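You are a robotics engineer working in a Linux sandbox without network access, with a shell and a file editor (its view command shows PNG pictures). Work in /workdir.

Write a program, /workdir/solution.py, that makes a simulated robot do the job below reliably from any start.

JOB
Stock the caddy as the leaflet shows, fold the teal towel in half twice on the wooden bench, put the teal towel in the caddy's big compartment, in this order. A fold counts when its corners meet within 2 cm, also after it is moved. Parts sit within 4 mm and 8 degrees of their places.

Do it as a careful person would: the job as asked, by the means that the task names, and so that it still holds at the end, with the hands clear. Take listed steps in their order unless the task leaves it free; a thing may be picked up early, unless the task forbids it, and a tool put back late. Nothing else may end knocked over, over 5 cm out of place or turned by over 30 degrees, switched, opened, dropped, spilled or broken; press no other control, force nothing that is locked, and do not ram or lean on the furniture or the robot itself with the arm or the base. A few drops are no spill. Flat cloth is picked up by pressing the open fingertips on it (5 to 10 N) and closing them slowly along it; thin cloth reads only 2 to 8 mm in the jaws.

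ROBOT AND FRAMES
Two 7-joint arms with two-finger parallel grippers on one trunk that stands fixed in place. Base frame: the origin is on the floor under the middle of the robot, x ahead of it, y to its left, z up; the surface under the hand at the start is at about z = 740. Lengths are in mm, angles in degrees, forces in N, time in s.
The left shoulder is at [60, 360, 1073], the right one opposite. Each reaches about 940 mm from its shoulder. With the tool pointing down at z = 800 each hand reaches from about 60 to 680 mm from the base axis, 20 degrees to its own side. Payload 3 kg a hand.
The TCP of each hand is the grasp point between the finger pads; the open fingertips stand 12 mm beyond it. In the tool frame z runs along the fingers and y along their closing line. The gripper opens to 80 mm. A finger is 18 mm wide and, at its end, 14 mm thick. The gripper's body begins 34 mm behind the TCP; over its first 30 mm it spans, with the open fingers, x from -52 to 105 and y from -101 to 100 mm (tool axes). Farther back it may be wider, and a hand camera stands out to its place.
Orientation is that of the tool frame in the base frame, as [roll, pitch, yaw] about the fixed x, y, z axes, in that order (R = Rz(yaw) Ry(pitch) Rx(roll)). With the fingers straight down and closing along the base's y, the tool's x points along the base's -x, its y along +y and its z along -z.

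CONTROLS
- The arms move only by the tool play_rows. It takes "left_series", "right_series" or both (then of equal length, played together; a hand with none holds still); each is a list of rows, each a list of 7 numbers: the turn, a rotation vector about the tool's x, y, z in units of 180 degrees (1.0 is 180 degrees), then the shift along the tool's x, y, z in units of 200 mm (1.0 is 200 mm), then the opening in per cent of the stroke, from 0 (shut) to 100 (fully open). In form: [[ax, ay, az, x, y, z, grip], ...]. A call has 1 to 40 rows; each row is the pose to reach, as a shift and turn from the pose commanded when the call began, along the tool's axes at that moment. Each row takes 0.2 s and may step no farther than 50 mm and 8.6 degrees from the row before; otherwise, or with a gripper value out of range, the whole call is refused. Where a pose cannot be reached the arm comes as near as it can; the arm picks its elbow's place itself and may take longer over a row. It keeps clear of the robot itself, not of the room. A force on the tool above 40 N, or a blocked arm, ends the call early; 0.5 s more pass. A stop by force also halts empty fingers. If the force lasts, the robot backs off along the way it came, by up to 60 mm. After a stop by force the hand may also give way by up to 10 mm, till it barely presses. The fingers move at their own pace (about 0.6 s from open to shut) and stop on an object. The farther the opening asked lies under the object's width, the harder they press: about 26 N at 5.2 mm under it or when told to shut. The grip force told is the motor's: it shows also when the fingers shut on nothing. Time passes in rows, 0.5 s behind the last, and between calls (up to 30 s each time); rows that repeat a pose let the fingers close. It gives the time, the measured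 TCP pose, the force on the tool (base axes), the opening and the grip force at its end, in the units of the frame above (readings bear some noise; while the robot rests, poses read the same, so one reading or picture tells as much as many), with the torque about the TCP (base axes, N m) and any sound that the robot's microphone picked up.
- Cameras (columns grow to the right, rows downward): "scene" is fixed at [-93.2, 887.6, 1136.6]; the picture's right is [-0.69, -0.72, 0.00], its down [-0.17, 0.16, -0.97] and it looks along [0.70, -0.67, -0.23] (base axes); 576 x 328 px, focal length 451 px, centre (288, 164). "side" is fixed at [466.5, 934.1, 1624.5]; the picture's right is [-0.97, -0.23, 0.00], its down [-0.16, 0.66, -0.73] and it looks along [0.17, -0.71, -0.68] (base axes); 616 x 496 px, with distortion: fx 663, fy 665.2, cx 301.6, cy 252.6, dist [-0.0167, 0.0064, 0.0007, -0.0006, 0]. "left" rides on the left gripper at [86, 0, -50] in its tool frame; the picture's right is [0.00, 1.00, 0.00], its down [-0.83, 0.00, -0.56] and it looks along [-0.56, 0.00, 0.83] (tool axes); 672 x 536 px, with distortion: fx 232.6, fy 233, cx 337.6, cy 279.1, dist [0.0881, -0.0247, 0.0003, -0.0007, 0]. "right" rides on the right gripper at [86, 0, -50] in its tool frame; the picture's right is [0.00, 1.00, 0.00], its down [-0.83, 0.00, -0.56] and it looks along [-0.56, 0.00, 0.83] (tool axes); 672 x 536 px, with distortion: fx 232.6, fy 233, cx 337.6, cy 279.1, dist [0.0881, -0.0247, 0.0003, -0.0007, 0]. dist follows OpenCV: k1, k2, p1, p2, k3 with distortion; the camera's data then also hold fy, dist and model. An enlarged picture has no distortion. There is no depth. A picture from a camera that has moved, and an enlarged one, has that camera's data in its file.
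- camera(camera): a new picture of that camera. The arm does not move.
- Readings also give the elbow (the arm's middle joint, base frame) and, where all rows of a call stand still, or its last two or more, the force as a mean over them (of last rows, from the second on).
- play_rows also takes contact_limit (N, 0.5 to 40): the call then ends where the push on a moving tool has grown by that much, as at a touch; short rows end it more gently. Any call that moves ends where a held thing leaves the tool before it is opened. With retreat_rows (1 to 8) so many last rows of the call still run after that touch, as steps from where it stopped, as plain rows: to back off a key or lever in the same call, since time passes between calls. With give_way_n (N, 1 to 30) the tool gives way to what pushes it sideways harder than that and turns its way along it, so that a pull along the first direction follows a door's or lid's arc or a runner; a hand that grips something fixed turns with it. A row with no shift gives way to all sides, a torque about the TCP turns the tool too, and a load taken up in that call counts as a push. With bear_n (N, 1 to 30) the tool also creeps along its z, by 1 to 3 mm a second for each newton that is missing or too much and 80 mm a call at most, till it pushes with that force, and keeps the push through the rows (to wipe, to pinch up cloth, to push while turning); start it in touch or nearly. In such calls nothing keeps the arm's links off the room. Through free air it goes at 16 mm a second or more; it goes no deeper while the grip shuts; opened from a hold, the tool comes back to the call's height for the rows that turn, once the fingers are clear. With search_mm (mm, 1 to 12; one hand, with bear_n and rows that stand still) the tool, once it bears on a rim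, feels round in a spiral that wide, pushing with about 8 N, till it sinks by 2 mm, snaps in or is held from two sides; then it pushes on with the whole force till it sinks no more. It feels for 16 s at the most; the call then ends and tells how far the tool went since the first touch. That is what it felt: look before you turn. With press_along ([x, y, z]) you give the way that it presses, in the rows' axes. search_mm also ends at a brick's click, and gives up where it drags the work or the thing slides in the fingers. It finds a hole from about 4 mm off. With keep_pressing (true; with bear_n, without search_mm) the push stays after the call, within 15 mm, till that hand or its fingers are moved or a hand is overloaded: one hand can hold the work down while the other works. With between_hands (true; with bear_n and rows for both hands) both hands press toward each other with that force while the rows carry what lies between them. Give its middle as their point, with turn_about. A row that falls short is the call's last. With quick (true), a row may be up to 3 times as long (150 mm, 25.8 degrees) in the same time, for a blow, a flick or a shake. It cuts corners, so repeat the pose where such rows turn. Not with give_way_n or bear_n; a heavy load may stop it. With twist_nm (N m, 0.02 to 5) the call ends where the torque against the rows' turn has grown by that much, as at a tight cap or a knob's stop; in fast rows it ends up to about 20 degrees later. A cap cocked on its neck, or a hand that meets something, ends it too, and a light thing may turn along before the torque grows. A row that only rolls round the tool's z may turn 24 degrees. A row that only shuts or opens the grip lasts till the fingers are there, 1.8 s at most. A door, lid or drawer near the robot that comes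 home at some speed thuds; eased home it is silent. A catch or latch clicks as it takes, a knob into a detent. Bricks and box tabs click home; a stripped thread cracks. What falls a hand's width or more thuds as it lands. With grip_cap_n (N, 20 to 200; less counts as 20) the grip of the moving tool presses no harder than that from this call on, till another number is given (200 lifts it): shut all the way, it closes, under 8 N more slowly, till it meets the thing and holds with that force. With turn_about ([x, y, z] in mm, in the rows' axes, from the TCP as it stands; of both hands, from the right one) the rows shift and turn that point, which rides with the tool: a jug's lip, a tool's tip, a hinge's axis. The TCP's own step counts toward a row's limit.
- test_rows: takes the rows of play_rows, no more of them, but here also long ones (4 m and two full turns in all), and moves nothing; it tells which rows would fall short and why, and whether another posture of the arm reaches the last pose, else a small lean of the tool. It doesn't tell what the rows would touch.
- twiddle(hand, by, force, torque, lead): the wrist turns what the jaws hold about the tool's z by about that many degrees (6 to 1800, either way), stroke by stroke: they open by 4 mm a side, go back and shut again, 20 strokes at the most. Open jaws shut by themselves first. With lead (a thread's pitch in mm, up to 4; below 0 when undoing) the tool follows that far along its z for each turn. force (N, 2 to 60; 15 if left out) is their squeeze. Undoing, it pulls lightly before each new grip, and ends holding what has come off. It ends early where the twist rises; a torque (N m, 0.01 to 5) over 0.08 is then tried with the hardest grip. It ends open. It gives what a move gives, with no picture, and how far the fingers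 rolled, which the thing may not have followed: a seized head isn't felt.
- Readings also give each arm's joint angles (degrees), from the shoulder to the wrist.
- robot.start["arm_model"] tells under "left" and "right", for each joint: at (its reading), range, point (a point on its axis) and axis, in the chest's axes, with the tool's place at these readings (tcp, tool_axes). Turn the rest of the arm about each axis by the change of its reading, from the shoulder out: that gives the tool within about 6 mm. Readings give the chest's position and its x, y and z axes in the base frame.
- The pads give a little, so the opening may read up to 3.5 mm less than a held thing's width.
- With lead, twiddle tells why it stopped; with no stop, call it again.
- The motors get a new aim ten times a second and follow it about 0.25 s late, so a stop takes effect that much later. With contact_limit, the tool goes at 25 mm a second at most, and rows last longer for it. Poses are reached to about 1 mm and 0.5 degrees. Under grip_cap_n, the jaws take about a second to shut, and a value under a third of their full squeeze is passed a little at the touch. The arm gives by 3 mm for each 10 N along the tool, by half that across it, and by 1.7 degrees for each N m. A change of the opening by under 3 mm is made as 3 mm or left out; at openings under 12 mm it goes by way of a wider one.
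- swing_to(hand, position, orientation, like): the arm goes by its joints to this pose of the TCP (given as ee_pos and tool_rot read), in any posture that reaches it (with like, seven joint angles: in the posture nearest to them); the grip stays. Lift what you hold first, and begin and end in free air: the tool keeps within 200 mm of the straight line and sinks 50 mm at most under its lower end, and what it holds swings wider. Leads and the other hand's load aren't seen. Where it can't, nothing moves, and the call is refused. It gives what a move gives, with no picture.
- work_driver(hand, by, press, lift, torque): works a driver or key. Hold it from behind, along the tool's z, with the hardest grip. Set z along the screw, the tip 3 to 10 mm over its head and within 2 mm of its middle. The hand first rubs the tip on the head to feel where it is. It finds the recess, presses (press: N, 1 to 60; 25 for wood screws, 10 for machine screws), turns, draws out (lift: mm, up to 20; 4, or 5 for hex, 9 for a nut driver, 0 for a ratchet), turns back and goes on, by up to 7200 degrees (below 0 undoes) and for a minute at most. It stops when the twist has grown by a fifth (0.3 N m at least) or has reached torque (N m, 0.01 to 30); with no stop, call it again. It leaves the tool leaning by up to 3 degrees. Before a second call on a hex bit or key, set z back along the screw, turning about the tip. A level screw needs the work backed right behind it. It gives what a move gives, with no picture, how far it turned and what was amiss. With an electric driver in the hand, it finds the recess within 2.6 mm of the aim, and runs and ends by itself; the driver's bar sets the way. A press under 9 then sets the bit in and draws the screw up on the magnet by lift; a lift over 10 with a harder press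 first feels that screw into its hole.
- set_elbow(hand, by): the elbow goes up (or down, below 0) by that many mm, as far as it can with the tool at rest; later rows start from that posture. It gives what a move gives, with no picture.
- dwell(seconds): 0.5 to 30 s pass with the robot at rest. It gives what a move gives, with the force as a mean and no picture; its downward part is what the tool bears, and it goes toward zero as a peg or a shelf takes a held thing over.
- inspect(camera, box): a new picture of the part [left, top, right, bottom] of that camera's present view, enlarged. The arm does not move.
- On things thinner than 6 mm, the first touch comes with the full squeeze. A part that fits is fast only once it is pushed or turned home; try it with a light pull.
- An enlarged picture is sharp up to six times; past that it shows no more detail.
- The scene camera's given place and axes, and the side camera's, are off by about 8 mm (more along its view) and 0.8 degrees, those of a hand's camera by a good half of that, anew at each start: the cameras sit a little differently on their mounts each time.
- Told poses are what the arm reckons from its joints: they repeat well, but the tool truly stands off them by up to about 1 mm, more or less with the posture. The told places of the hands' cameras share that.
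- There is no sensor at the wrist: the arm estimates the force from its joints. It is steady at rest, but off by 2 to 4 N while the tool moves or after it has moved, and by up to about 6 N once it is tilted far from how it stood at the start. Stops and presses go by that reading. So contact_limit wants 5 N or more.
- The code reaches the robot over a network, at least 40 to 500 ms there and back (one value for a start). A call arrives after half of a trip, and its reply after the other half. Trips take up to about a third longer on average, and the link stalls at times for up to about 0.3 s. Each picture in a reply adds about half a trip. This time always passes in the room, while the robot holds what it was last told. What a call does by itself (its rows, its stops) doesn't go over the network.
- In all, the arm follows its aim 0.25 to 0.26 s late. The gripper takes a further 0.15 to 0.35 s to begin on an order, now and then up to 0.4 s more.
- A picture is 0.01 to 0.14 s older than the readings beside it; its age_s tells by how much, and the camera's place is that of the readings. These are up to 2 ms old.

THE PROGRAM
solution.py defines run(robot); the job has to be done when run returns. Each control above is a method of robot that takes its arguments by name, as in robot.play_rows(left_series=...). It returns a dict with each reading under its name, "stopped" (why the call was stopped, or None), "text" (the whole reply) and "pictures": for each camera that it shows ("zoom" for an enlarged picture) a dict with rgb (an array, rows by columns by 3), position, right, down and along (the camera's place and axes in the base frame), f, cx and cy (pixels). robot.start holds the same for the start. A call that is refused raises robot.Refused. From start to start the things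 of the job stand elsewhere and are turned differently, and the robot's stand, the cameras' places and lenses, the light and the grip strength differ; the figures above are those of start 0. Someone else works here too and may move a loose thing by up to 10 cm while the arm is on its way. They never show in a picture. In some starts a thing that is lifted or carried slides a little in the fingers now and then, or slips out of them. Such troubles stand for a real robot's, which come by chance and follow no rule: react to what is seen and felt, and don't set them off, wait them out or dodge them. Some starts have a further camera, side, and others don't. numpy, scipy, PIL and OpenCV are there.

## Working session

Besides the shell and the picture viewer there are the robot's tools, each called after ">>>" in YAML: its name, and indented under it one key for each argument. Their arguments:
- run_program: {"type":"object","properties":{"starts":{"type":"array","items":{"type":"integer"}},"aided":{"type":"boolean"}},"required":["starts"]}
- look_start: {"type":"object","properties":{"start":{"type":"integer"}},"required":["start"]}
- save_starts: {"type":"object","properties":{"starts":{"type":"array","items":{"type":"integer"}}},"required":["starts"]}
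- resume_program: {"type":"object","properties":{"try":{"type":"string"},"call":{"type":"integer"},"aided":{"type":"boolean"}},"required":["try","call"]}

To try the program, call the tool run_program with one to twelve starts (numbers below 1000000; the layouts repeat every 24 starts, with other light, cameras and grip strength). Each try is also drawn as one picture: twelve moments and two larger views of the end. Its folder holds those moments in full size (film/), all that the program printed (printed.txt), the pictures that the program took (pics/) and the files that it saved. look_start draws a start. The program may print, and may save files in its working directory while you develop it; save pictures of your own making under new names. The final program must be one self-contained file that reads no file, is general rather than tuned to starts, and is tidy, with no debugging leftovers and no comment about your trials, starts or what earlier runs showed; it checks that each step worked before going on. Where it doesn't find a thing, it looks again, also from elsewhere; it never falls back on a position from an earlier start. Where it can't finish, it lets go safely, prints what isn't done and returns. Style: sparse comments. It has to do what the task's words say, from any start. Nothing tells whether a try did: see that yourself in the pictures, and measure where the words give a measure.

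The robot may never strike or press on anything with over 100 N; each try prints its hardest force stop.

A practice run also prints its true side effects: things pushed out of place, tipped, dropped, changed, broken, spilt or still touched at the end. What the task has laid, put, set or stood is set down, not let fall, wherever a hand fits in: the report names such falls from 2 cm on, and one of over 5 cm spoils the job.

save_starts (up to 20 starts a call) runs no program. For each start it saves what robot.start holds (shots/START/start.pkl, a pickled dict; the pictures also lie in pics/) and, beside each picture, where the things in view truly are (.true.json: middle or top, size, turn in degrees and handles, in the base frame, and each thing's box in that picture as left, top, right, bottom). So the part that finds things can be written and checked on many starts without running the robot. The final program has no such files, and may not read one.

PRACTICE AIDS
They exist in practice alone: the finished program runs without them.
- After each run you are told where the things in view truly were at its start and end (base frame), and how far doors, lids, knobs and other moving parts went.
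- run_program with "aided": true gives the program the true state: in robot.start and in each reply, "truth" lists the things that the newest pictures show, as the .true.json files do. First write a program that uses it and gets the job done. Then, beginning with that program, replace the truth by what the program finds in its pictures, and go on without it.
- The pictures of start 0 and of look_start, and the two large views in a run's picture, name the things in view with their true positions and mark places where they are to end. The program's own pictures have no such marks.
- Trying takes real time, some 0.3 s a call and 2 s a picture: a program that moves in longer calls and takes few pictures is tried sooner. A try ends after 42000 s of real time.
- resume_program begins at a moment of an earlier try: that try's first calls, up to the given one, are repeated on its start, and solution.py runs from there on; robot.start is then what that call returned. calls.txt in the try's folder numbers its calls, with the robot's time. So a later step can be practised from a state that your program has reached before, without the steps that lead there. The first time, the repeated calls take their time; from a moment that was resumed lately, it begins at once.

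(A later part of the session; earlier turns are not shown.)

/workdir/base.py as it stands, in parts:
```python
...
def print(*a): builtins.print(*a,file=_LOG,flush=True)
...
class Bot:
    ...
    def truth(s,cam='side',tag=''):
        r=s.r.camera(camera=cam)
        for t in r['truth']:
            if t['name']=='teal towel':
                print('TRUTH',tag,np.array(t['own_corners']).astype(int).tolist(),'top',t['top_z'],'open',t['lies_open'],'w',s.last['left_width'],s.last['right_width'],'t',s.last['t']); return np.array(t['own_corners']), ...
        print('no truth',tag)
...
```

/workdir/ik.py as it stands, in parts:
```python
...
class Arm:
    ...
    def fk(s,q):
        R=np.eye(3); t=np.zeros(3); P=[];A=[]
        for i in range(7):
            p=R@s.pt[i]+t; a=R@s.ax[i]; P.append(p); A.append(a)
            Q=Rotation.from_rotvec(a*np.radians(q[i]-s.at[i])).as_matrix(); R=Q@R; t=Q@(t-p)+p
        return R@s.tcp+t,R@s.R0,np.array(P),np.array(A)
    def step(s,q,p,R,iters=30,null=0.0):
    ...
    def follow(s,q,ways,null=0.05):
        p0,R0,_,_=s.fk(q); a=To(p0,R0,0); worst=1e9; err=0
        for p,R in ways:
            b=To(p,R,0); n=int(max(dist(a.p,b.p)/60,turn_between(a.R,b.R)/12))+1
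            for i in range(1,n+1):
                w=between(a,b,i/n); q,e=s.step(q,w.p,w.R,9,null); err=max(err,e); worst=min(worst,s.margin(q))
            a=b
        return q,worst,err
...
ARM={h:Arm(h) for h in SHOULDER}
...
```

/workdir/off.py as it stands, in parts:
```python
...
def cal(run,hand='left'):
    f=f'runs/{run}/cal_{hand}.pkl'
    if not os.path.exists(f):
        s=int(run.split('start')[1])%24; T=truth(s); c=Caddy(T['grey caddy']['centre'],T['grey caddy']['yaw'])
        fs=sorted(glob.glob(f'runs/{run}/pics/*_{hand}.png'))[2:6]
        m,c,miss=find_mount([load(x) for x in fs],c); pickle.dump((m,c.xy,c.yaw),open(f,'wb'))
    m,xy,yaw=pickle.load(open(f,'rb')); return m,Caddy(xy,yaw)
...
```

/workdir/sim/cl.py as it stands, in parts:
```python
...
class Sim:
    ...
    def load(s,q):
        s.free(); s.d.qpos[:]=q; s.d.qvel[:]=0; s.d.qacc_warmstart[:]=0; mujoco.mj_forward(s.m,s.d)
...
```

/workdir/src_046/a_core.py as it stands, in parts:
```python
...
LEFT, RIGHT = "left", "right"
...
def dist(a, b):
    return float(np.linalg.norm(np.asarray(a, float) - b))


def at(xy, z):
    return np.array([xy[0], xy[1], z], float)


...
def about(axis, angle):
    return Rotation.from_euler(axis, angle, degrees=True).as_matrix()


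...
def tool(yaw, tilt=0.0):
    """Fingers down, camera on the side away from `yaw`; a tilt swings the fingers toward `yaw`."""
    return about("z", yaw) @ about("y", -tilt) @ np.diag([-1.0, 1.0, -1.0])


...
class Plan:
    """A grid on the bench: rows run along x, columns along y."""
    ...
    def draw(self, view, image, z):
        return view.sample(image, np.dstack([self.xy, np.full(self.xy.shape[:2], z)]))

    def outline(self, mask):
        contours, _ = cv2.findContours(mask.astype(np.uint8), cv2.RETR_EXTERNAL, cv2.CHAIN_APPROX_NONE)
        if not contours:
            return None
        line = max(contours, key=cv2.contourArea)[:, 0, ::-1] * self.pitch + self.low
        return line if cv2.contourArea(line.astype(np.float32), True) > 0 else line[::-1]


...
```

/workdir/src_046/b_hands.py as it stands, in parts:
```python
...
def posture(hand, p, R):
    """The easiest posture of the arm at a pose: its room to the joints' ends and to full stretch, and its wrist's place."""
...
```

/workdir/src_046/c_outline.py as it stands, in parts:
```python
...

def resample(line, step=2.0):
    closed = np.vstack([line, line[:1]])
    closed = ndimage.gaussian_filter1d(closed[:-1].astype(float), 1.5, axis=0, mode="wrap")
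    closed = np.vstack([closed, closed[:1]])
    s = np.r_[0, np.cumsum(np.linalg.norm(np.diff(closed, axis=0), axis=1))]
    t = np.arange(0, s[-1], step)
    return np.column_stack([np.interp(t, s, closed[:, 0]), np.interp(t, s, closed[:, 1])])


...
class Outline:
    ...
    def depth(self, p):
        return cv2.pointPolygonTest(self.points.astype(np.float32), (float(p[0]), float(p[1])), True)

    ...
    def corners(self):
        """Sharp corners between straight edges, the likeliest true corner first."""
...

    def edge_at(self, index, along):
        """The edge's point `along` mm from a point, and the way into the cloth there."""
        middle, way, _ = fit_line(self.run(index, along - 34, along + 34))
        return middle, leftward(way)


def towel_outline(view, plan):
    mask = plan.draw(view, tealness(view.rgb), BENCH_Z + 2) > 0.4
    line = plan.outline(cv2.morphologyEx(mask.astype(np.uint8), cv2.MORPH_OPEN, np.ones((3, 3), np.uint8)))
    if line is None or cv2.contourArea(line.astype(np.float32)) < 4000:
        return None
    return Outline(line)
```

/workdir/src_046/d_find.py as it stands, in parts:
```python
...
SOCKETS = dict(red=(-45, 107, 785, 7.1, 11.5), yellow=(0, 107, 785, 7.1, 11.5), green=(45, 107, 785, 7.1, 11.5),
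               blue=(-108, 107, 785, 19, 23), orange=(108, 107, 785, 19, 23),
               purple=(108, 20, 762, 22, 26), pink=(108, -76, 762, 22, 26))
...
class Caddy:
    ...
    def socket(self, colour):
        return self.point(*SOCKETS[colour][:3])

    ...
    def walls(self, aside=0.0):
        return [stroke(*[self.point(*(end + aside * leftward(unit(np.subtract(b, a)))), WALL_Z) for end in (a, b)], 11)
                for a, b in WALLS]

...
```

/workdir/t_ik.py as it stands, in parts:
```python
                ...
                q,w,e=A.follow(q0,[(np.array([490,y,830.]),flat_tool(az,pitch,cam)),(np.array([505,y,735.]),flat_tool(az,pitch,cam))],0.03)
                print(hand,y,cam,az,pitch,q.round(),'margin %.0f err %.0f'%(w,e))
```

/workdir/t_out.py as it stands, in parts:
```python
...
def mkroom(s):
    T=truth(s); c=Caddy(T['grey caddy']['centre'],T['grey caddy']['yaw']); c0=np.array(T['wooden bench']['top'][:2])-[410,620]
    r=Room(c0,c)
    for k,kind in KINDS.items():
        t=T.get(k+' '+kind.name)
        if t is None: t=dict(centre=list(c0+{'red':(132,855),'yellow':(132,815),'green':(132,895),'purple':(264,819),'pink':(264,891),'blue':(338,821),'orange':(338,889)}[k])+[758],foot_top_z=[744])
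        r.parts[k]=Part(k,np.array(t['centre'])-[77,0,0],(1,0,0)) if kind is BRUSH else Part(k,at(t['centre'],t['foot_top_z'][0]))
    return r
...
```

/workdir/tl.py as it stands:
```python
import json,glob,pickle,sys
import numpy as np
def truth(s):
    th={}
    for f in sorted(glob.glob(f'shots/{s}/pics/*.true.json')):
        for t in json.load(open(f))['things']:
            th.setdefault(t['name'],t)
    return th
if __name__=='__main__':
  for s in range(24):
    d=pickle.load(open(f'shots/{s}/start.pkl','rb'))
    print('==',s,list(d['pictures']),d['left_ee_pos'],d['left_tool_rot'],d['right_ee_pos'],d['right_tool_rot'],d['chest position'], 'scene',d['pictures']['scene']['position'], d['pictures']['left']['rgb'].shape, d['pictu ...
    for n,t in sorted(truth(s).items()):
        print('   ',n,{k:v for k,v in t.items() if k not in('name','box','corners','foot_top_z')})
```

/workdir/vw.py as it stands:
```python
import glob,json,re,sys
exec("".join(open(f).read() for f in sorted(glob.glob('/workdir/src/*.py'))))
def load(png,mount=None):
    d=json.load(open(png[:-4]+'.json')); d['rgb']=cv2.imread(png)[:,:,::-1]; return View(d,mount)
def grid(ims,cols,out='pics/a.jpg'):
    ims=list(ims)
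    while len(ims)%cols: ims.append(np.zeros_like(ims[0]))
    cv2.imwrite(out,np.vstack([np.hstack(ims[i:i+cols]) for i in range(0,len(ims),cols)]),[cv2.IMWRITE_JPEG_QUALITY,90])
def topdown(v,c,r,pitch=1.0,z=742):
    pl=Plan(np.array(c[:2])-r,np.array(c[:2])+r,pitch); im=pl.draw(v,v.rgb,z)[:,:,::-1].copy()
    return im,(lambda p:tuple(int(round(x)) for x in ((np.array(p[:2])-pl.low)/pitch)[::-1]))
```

View /workdir/pics/a.jpg

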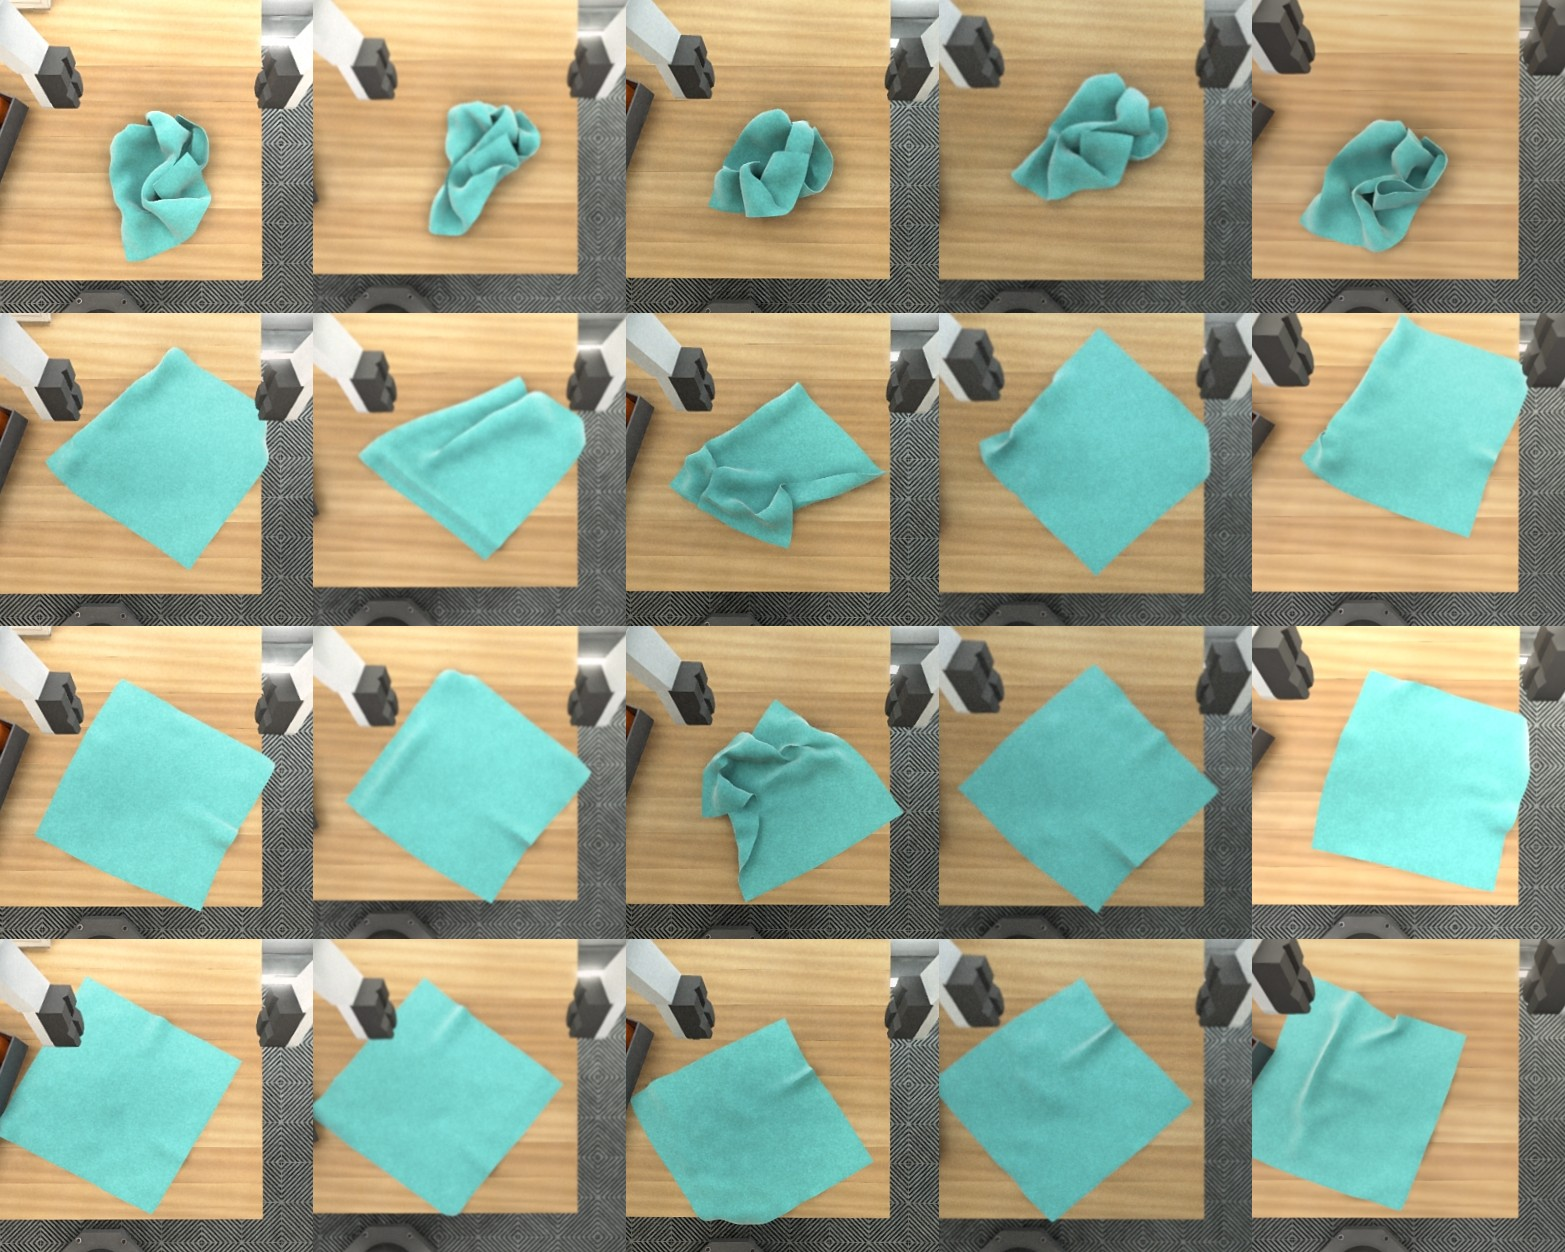

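```bash
cd /workdir && cat > t_f1.py <<'E'
exec(open('/workdir/off.py').read())
def edge_tool(yaw,tilt,tip): return about("y",-tip)@tool(yaw,tilt)
path=[(-1,742,40),(-10,900,25),(-20,1030,15),(-70,885,15),(140,875,30),(90,810,20),(37,756,18)]
for x0,y0 in ((525,-615),(525,-515),(525,-415),(575,-465)):
    print(x0,y0)
    for hand,y,opts in ((LEFT,y0+300,[(-90,t) for t in (0,15,30,45)]+[(90,t) for t in (0,-15,-30,-45,-60)]),(RIGHT,y0+52,[(90,0),(90,20),(-90,0),(-90,-20)])):
        for yaw,tilt in opts:
            o=[]
            for x,z,tip in path:
                R=edge_tool(yaw,tilt,tip); p=np.array([x0+x,y,z])-12*R[:,2]; o.append('%4.0f'%posture(hand,p,R)[0])
            print('  ',hand,yaw,tilt,*o)
for s in range(24):
    T=truth(s); b=T['wooden bench']['top']; c0=np.array([b[0]-405,b[1]-615]); c=Caddy(T['grey caddy']['centre'],T['grey caddy']['yaw'])
    w=np.vstack(c.walls())[:,:2]-c0; tall=np.array([c.socket(k)[:2]-c0 for k in list(SOCKETS)[:5]]); k=tall[:,1].argmin()
    print(s,c0,'right extreme %.0f; for x<170: %.0f; rightmost tall'%(w[:,1].min(),w[w[:,0]<170][:,1].min()),tall[k].round(),list(SOCKETS)[k],end=' | ' if s%2==0 else '\n')
E
python3 t_f1.py
```

```text
525 -615
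   left -90 0   13   14    4   14  -99  -99  -99
   left -90 15   13   14   14   14  -99    3   14
   left -90 30   13   14   14   14    9   14   14
   left -90 45    2   12   14   13   11   13   13
   left 90 0   13   10    1   10  -99  -99  -99
   left 90 -15   13   12    5   11  -99   -2    5
   left 90 -30   13   12    6   12    2    5    8
   left 90 -45    2   12   13   13   11   13   13
   left 90 -60    7   13   13   13    7   12   13
   right 90 0    8   14   14   14   13   14   13
   right 90 20    4   13   14   14   13   14   13
   right -90 0   12   14   14   14   13   14   13
   right -90 -20   13   13   14   14   13   14   13
525 -515
   left -90 0   13   14   14   14   14   14   14
   left -90 15   13   14   14   14   14   14   14
   left -90 30   10   13   14   14   14   14   13
   left -90 45   -3   13   13   13   13   13   13
   left 90 0   13   12    6   12    5    5   10
   left 90 -15   13   13    7   12    6    6   11
   left 90 -30   10   13    9   13   13   14   13
   left 90 -45   -3   13   13   13   13   13   13
   left 90 -60    7   13   13   13   13   13   13
   right 90 0    1   13   14   14   13   13   12
   right 90 20    9   13   14   14   13   13   13
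   right -90 0    3   13   14   14   13   13   12
   right -90 -20   13   13   14   14   13   13   13
525 -415
   left -90 0   13   14   14   14   14   14   14
   left -90 15   13   14   14   14   14   14   14
   left -90 30    1   12   14   13   13   13   13
   left -90 45   -1   13   13   13   13   13   13
   left 90 0   13   13    7   12    9    8   12
   left 90 -15   13   13    6   12   12   12   13
   left 90 -30    1   12   12   13   13   13   13
   left 90 -45   -1   13   13   13   13   13   13
   left 90 -60   11   13   13   13   13   13   13
   right 90 0   -2   13   14   14   13   13   12
   right 90 20    7   13   14   13   13   13   13
   right -90 0   -2   13   14   14   13   13   12
   right -90 -20   13   13   14   13   13   13   13
575 -465
   left -90 0   13   14   14   14   14   14   14
   left -90 15   13   14   14   14   14   14   14
   left -90 30    7   13   14   13   14   14   13
   left -90 45    2   13   13   13   13   13   13
   left 90 0   13   11    3   11    3    2    7
   left 90 -15   13   12    3   11    7    8   10
   left 90 -30    7   13   12   13   14   14   13
   left 90 -45    2   13   13   13   13   13   13
   left 90 -60   12   13   13   13   13   13   13
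   right 90 0    1   13   14   14   13   14   13
   right 90 20    9   13   14   14   13   13   13
   right -90 0    2   13   14   14   13   14   13
   right -90 -20   13   13   14   14   13   13   13
0 [ 525. -465.] right extreme 378; for x<170: 418; rightmost tall [265. 421.] orange | 1 [ 575. -515.] right extreme 367; for x<170: 413; rightmost tall [236. 411.] orange
2 [ 575. -465.] right extreme 449; for x<170: 455; rightmost tall [330. 485.] orange | 3 [ 525. -515.] right extreme 385; for x<170: 385; rightmost tall [144. 426.] blue
4 [ 525. -515.] right extreme 375; for x<170: 391; rightmost tall [ 81. 436.] blue | 5 [ 525. -615.] right extreme 423; for x<170: 423; rightmost tall [140. 459.] orange
6 [ 525. -465.] right extreme 461; for x<170: 461; rightmost tall [283. 497.] orange | 7 [ 525. -515.] right extreme 369; for x<170: 369; rightmost tall [ 63. 599.] blue
8 [ 525. -515.] right extreme 413; for x<170: 413; rightmost tall [318. 506.] orange | 9 [ 575. -465.] right extreme 385; for x<170: 433; rightmost tall [284. 428.] orange
10 [ 525. -565.] right extreme 429; for x<170: 463; rightmost tall [324. 672.] orange | 11 [ 525. -565.] right extreme 350; for x<170: 398; rightmost tall [ 71. 473.] blue
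12 [ 525. -465.] right extreme 435; for x<170: 435; rightmost tall [ 99. 463.] orange | 13 [ 525. -465.] right extreme 420; for x<170: 420; rightmost tall [304. 505.] orange
14 [ 525. -565.] right extreme 414; for x<170: 414; rightmost tall [321. 495.] orange | 15 [ 525. -615.] right extreme 356; for x<170: 415; rightmost tall [232. 399.] blue
16 [ 525. -565.] right extreme 386; for x<170: 386; rightmost tall [ 83. 629.] blue | 17 [ 525. -615.] right extreme 379; for x<170: 434; rightmost tall [252. 423.] orange
18 [ 525. -615.] right extreme 364; for x<170: 391; rightmost tall [185. 409.] blue | 19 [ 525. -515.] right extreme 423; for x<170: 423; rightmost tall [120. 456.] orange
20 [ 525. -415.] right extreme 375; for x<170: 435; rightmost tall [251. 420.] orange | 21 [ 525. -565.] right extreme 398; for x<170: 398; rightmost tall [127. 433.] orange
22 [ 525. -415.] right extreme 412; for x<170: 412; rightmost tall [301. 489.] orange | 23 [ 525. -565.] right extreme 385; for x<170: 417; rightmost tall [112. 462.] blue
```

```bash
cd /workdir && cat ik.py | head -60; grep -n "def swing" -A8 lq*.py; grep -h "\[" runs/037_*/log.txt | cut -c1-150 | head -20
```

```text
import pickle
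exec(open('/workdir/vw.py').read())
_d=pickle.load(open('/workdir/shots/0/start.pkl','rb'))
class Arm:
    def __init__(s,hand):
        m=_d['arm_model'][hand]; s.at=np.array(m['at']); s.rng=np.array(m['range']); s.pt=np.array(m['point'])+[0,0,1073]; s.ax=np.array(m['axis']); s.ax/=np.linalg.norm(s.ax,axis=1)[:,None]
        s.tcp=np.array(m['tcp'])+[0,0,1073]; s.R0=Rotation.from_matrix(np.array(m['tool_axes']).T).as_matrix(); s.hand=hand
    def fk(s,q):
        R=np.eye(3); t=np.zeros(3); P=[];A=[]
        for i in range(7):
            p=R@s.pt[i]+t; a=R@s.ax[i]; P.append(p); A.append(a)
            Q=Rotation.from_rotvec(a*np.radians(q[i]-s.at[i])).as_matrix(); R=Q@R; t=Q@(t-p)+p
        return R@s.tcp+t,R@s.R0,np.array(P),np.array(A)
    def step(s,q,p,R,iters=30,null=0.0):
        q=q.copy(); mid=s.rng.mean(1); half=(s.rng[:,1]-s.rng[:,0])/2
        for k in range(iters):
            p0,R0,P,A=s.fk(q); e=np.r_[(p-p0)/300,Rotation.from_matrix(R@R0.T).as_rotvec()]
            J=np.vstack([np.cross(A,p0-P).T/300,A.T]); u=(q-mid)/half
            W=np.diag(1/(1+50*np.abs(u)**12)); Ji=W@J.T@np.linalg.inv(J@W@J.T+1e-4*np.eye(6))
            dq=Ji@e
            if null and k<iters-5: dq+=(np.eye(7)-Ji@J)@(-null*u**7)
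            dq*=min(1,0.3/max(np.abs(dq).max(),1e-9)); q=np.clip(q+np.degrees(dq),s.rng[:,0],s.rng[:,1])
            if not null and np.abs(e).max()<2e-4: break
        p0,R0,_,_=s.fk(q); return q,dist(p0,p)+3*turn_between(R0,R)
    def follow(s,q,ways,null=0.05):
        p0,R0,_,_=s.fk(q); a=To(p0,R0,0); worst=1e9; err=0
        for p,R in ways:
            b=To(p,R,0); n=int(max(dist(a.p,b.p)/60,turn_between(a.R,b.R)/12))+1
            for i in range(1,n+1):
                w=between(a,b,i/n); q,e=s.step(q,w.p,w.R,9,null); err=max(err,e); worst=min(worst,s.margin(q))
            a=b
        return q,worst,err
    def margin(s,q): return np.minimum(q-s.rng[:,0],s.rng[:,1]-q).min()
ARM={h:Arm(h) for h in SHOULDER}
def flat_tool(azimuth, pitch, camera):
    z = np.array([*toward(azimuth) * np.cos(np.radians(pitch)), -np.sin(np.radians(pitch))])
    x = at(toward(azimuth + 90 * camera), 0)
    return np.column_stack([x, np.cross(z, x), z])
lq3.py:2:def swing(h, hand, p, R, like):
lq3.py-3-    h.read = h.robot.swing_to(hand=hand, position=[float(v) for v in p], orientation=Rotation.from_matrix(R).as_euler("xyz", True).tolist(), like=like)
lq3.py-4-
lq3.py-5-def in_tool(h, hand):
lq3.py-6-    cs = np.array(h.robot.truth["teal towel"]["own_corners"]); c = cs[np.argmin(np.linalg.norm(cs - h.p(hand), axis=1))]
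lq3.py-7-    note("corner in", hand, (c - h.p(hand)) @ h.R(hand), h.width(hand))
lq3.py-8-
lq3.py-9-def hand_over(h, H, yaw=105):
lq3.py-10-    RR = tool(yaw, 35); RL = tool(yaw, -58)
  1  76.7   TRUTH right [[683,-181,741],[906,-370,741],[731,-596,741],[513,-415,734]] top 754.0 open 0.99
  5  85.7 shoved [645,-430,754]
  8  89.2   TRUTH right [[578,-246,741],[798,-300,741],[770,-590,741],[515,-520,711]] top 763.0 open 0.9
  8  89.2 area 0.8 [([770.0, -588.0], np.float64(3.6)), ([797.0, -307.0], np.float64(3.5)), ([519.0, -533.0], np.float64(2.6)), ([583.0, -255.0], np.f
  8  89.2 [578,-246] [515,-520]
 11 102.2 [75.4,63.9,-27.5,83.2,-38.9,11.3,11.5] [-106,78,58,138,-148,32,-27]
 13 104.3   TRUTH left [[540,-251,741],[799,-304,741],[755,-597,741],[519,-521,718]] top 759.0 open 0.92
 14 104.3   TRUTH right [[540,-251,741],[799,-304,741],[755,-597,741],[519,-521,718]] top 759.0 open 0.92
 15 112.0 [52,62.5,-7.7,59,-24.6,30.5,-24.5] [-87,61,69,122,-102,29,-44]
 16 112.0   TRUTH left [[537,-403,746],[579,-465,741],[496,-601,730],[673,-534,853]] top 885.0 open 0.35
 18 115.4   TRUTH left [[537,-403,745],[579,-465,741],[486,-593,725],[618,-537,788]] top 819.0 open 0.34
 19 115.4   TRUTH right [[537,-403,745],[579,-465,741],[486,-593,725],[618,-537,788]] top 819.0 open 0.34
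 20 119.2 short left [558,-397,762] [592,-332,805] [55.4,85,-3.4,26.2,-16.6,46.3,-27.4]
 21 119.2   TRUTH left [[539,-404,751],[578,-470,741],[492,-546,671],[552,-608,771]] top 802.0 open 0.28
 22 122.3 short left [533,-388,815] [590,-333,805] [55.6,84.9,-3.4,26.3,-16.8,46.3,-27.1]
 26 131.4   TRUTH right [[540,-404,752],[578,-470,741],[494,-546,667],[527,-599,744]] top 792.0 open 0.28
 26 131.4 area 0.2 [([604.0, -638.0], np.float64(1.2))]
 26 131.4 GAPS [62,76,113,139,149,195]
```

```bash
cd /workdir && cat > t_f2.py <<'E'
exec(open('/workdir/ik.py').read())
np.set_printoptions(precision=0,suppress=True,linewidth=170)
def edge_tool(yaw,tilt,tip): return about("y",-tip)@tool(yaw,tilt)
path=[(-100,900,35),(-1,742,38),(-10,900,25),(-20,1030,15),(-70,885,15),(140,875,30),(90,810,20),(37,756,18)]
rng=np.random.default_rng(0)
for x0,y0 in ((525,-615),(525,-415)):
  for hand,y,yaw,tilt in ((LEFT,y0+300,90,-30),(LEFT,y0+300,-90,20),(RIGHT,y0+52,90,20),(RIGHT,y0+52,-90,-20),(RIGHT,y0+52,90,0)):
    A=ARM[hand]; W=[(np.array([x0+x,y,z])-12*edge_tool(yaw,tilt,tip)[:,2],edge_tool(yaw,tilt,tip)) for x,z,tip in path]
    sols=[]
    for k in range(14):
        q,e=A.step(rng.uniform(A.rng[:,0],A.rng[:,1])*0.6 if k else A.at.copy(),*W[0],60,0.1)
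        if e<2 and A.fk(q)[2][3][2]>1000 and q[1]>-20 and all(np.abs(q-s[0]).max()>40 for s in sols):
            q2,worst,err=A.follow(q,W[1:]); sols.append((q,q2,worst,err))
    print(y0,hand,yaw,tilt)
    for s in sorted(sols,key=lambda s:(s[3]>3,-s[2]))[:3]: print('    ',s[0],s[1],'margin %.0f err %.0f'%s[2:])
E
python3 t_f2.py
```

```text
-615 left 90 -30
     [112.  62. -55.  95.  88.  14.  91.] [ 80.  79. -43.  62.  85.  30.  95.] margin 14 err 0
     [  15.   57.   57.   97. -110.   39. -149.] [  22.   83.   49.   62.  -77.   25. -190.] margin 5 err 0
     [  45.   40.   16.   95.  -90.   16. -143.] [  22.   83.   49.   62.  -77.   25. -190.] margin 5 err 0
-615 left -90 20
     [ 75.  40. -17.  97. -45.  14.  10.] [ 45.  70.  12.  62. -26.  23. -25.] margin 26 err 0
     [ 97.  47. -39. 101.   6.   9. -26.] [ 60.  70.  -9.  63.  12.  22. -45.] margin 25 err 0
     [ 29.  48.  42.  93. -90.  40.  26.] [ 31.  77.  38.  59. -62.  33. -12.] margin 19 err 0
-615 right 90 20
     [-142.   57.   82.  158.  -49.   23. -113.] [-91.  60.  55. 126. -52.  25. -96.] margin 21 err 0
     [-102.   31.   51.  130. -148.  -31.   -0.] [ -49.   55.   18.   89. -160.  -33.   32.] margin 0 err 226
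-615 right -90 -20
     [ 10.  -8. -49. 155.  66.  34. -13.] [ 18.  44. -45. 123.  85.  53.  -2.] margin 24 err 0
     [  76.   12. -115.  154.   78.   49.  -18.] [ 105.  -45. -137.  130.   -9.   15.   54.] margin 23 err 0
     [-142.   57.   82.  158.  -48.   22.   66.] [-84.  52.  49. 128. -34.  18.  72.] margin 20 err 0
-615 right 90 0
     [  53.  -15. -108.  162.  -69.  -16.  -77.] [  16.   37.  -31.  127.   88.   21. -181.] margin 0 err 14
-415 left 90 -30
     [123.  42. -63. 126. 129.  16.  36.] [ 91.  65. -52. 103. 116.  41.  55.] margin 15 err 0
     [  99.   32.  -52.  140.  -28.  -29. -188.] [  -4.   64.   42.  100.  -97.   11. -170.] margin 0 err 43
-415 left -90 20
     [  25.   19.   24.  127. -103.   16.   47.] [ 23.  49.  15. 104. -57.   3.  -7.] margin 32 err 0
     [ 92.  25. -27. 134.  54. -15. -83.] [ 41.  46.   5. 110.  16.  -2. -66.] margin 6 err 0
     [107.  32. -62. 134. -52. -15.  18.] [ 31.  47.   8. 108. -33.  -1. -25.] margin 6 err 0
-415 right 90 20
     [  67.  -15. -102.  171.  -68.  -24.  -64.] [ 129.  -39. -138.  143.    4.   -5. -116.] margin 0 err 20
     [-110.   50.  108.  171.   67.  -24. -178.] [ -51.   39.   43.  143.   12.   -5. -122.] margin 0 err 20
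-415 right -90 -20
     [-12. -17.  13. 167. 105.  24. -14.] [-26.  31.  27. 134.  76.   8.   7.] margin 14 err 0
     [-119.   21.   85.  174.  -57.  -19.  104.] [-50.  39.  43. 142.  13.  -4.  56.] margin 0 err 20
-415 right 90 0
     [-133.   25.  113.  164. -129.   11.   12.] [ -62.   47.   50.  133. -102.   26.  -19.] margin 13 err 0
     [-17. -11.  22. 156. 163.   1. 114.] [-164.  -34.  164.  114.  164.  -14.   99.] margin 0 err 155
```

```bash
cd /workdir && python3 - <<'E'
p='src/c_outline.py'; s=open(p).read()
a=s.index('    def edge_at(self'); b=s.index('def towel_outline')
s=s[:a]+'''    def corner_near(self, xy, within=25):
        tips = [c["tip"] for c in self.corners() if dist(c["tip"], xy) < within]
        return min(tips, key=lambda tip: dist(tip, xy), default=None)


class Square:
    """The spread towel's shape, laid on as much of an outline as it fits."""

    def __init__(self, outline, bench):
        points = outline.points[(outline.points > bench + 6).all(1)]

        def gaps(x):
            return np.abs((points - x[:2]) @ about("z", x[2])[:2, :2]).max(1) - SPREAD / 2

        def guesses(angle):
            axes = about("z", angle)[:2, :2]
            middles = np.array([(points @ axes).min(0) + SPREAD / 2, (points @ axes).max(0) - SPREAD / 2])
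            return [np.r_[axes @ (u, v), angle] for u in middles[:, 0] for v in middles[:, 1]]

        def support(x):
            gap = gaps(x)
            return np.exp(-(gap / 4) ** 2).sum() - (gap > 8).sum()

        x = max((x for angle in range(-45, 45) for x in guesses(angle)), key=support)
        x = least_squares(gaps, x, loss="cauchy", f_scale=2).x
        self.middle, self.yaw = x[:2], x[2]
        grid = np.mgrid[-1:1:29j, -1:1:29j].reshape(2, -1).T * (SPREAD / 2 - 5) @ about("z", self.yaw)[:2, :2].T + self.middle
        grid = grid[(grid > bench + 6).all(1)]
        self.bare = grid[[outline.depth(p) < 0 for p in grid]]
        self.filled = 1 - len(self.bare) / max(len(grid), 1)

    def toward(self, angle, far):
        return self.middle + far * toward(self.yaw + angle)


'''+s[b:]
s=s.replace('def resample(line','SIDE, SPREAD = 291.5, 295.0\n\n\ndef resample(line',1)
open(p,'w').write(s)
E
cat > t_sq.py <<'E'
exec(open('/workdir/off.py').read())
import time
def creases(view, plan):
    light=np.log(cv2.GaussianBlur(plan.draw(view, view.rgb.astype(np.float32)[...,0]+view.rgb[...,1], 742),(0,0),2)+10)
    return light-cv2.GaussianBlur(light,(0,0),7)
ims=[]
for s in (0,5,9,14,20):
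    T=truth(s); b=T['wooden bench']['top']; c0=np.array([b[0]-410,b[1]-620])
    fs=sorted(glob.glob(f'runs/033_start{s}/pics/*_right.png'))
    row=[]
    for f in fs:
        v=load(f)
        if v.eye[2]>1000 and f!=fs[0]:
            pl=Plan(c0-70,c0+[520,480]); o=towel_outline(v,pl); t=time.time(); q=Square(o,c0)
            im,px=topdown(v,c0+[190,170],250,1.6)
            cr=creases(v,Plan(c0+[190,170]-250,c0+[190,170]+250,1.6)); im[np.abs(cr)>0.04]=(0,0,255)
            cv2.polylines(im,[np.array([px(q.toward(45+90*k,SPREAD/2**.5)) for k in range(4)])],True,(255,0,0),1)
            im=im[::-1,::-1].copy(); cv2.putText(im,'%.2f %.2f'%(q.filled,time.time()-t),(5,300),0,0.6,(255,255,255),2); row.append(im)
    ims.append(row)
grid([r[k] for k in range(3) for r in ims],5)
E
python3 t_sq.py
```

```text
(no output)
```

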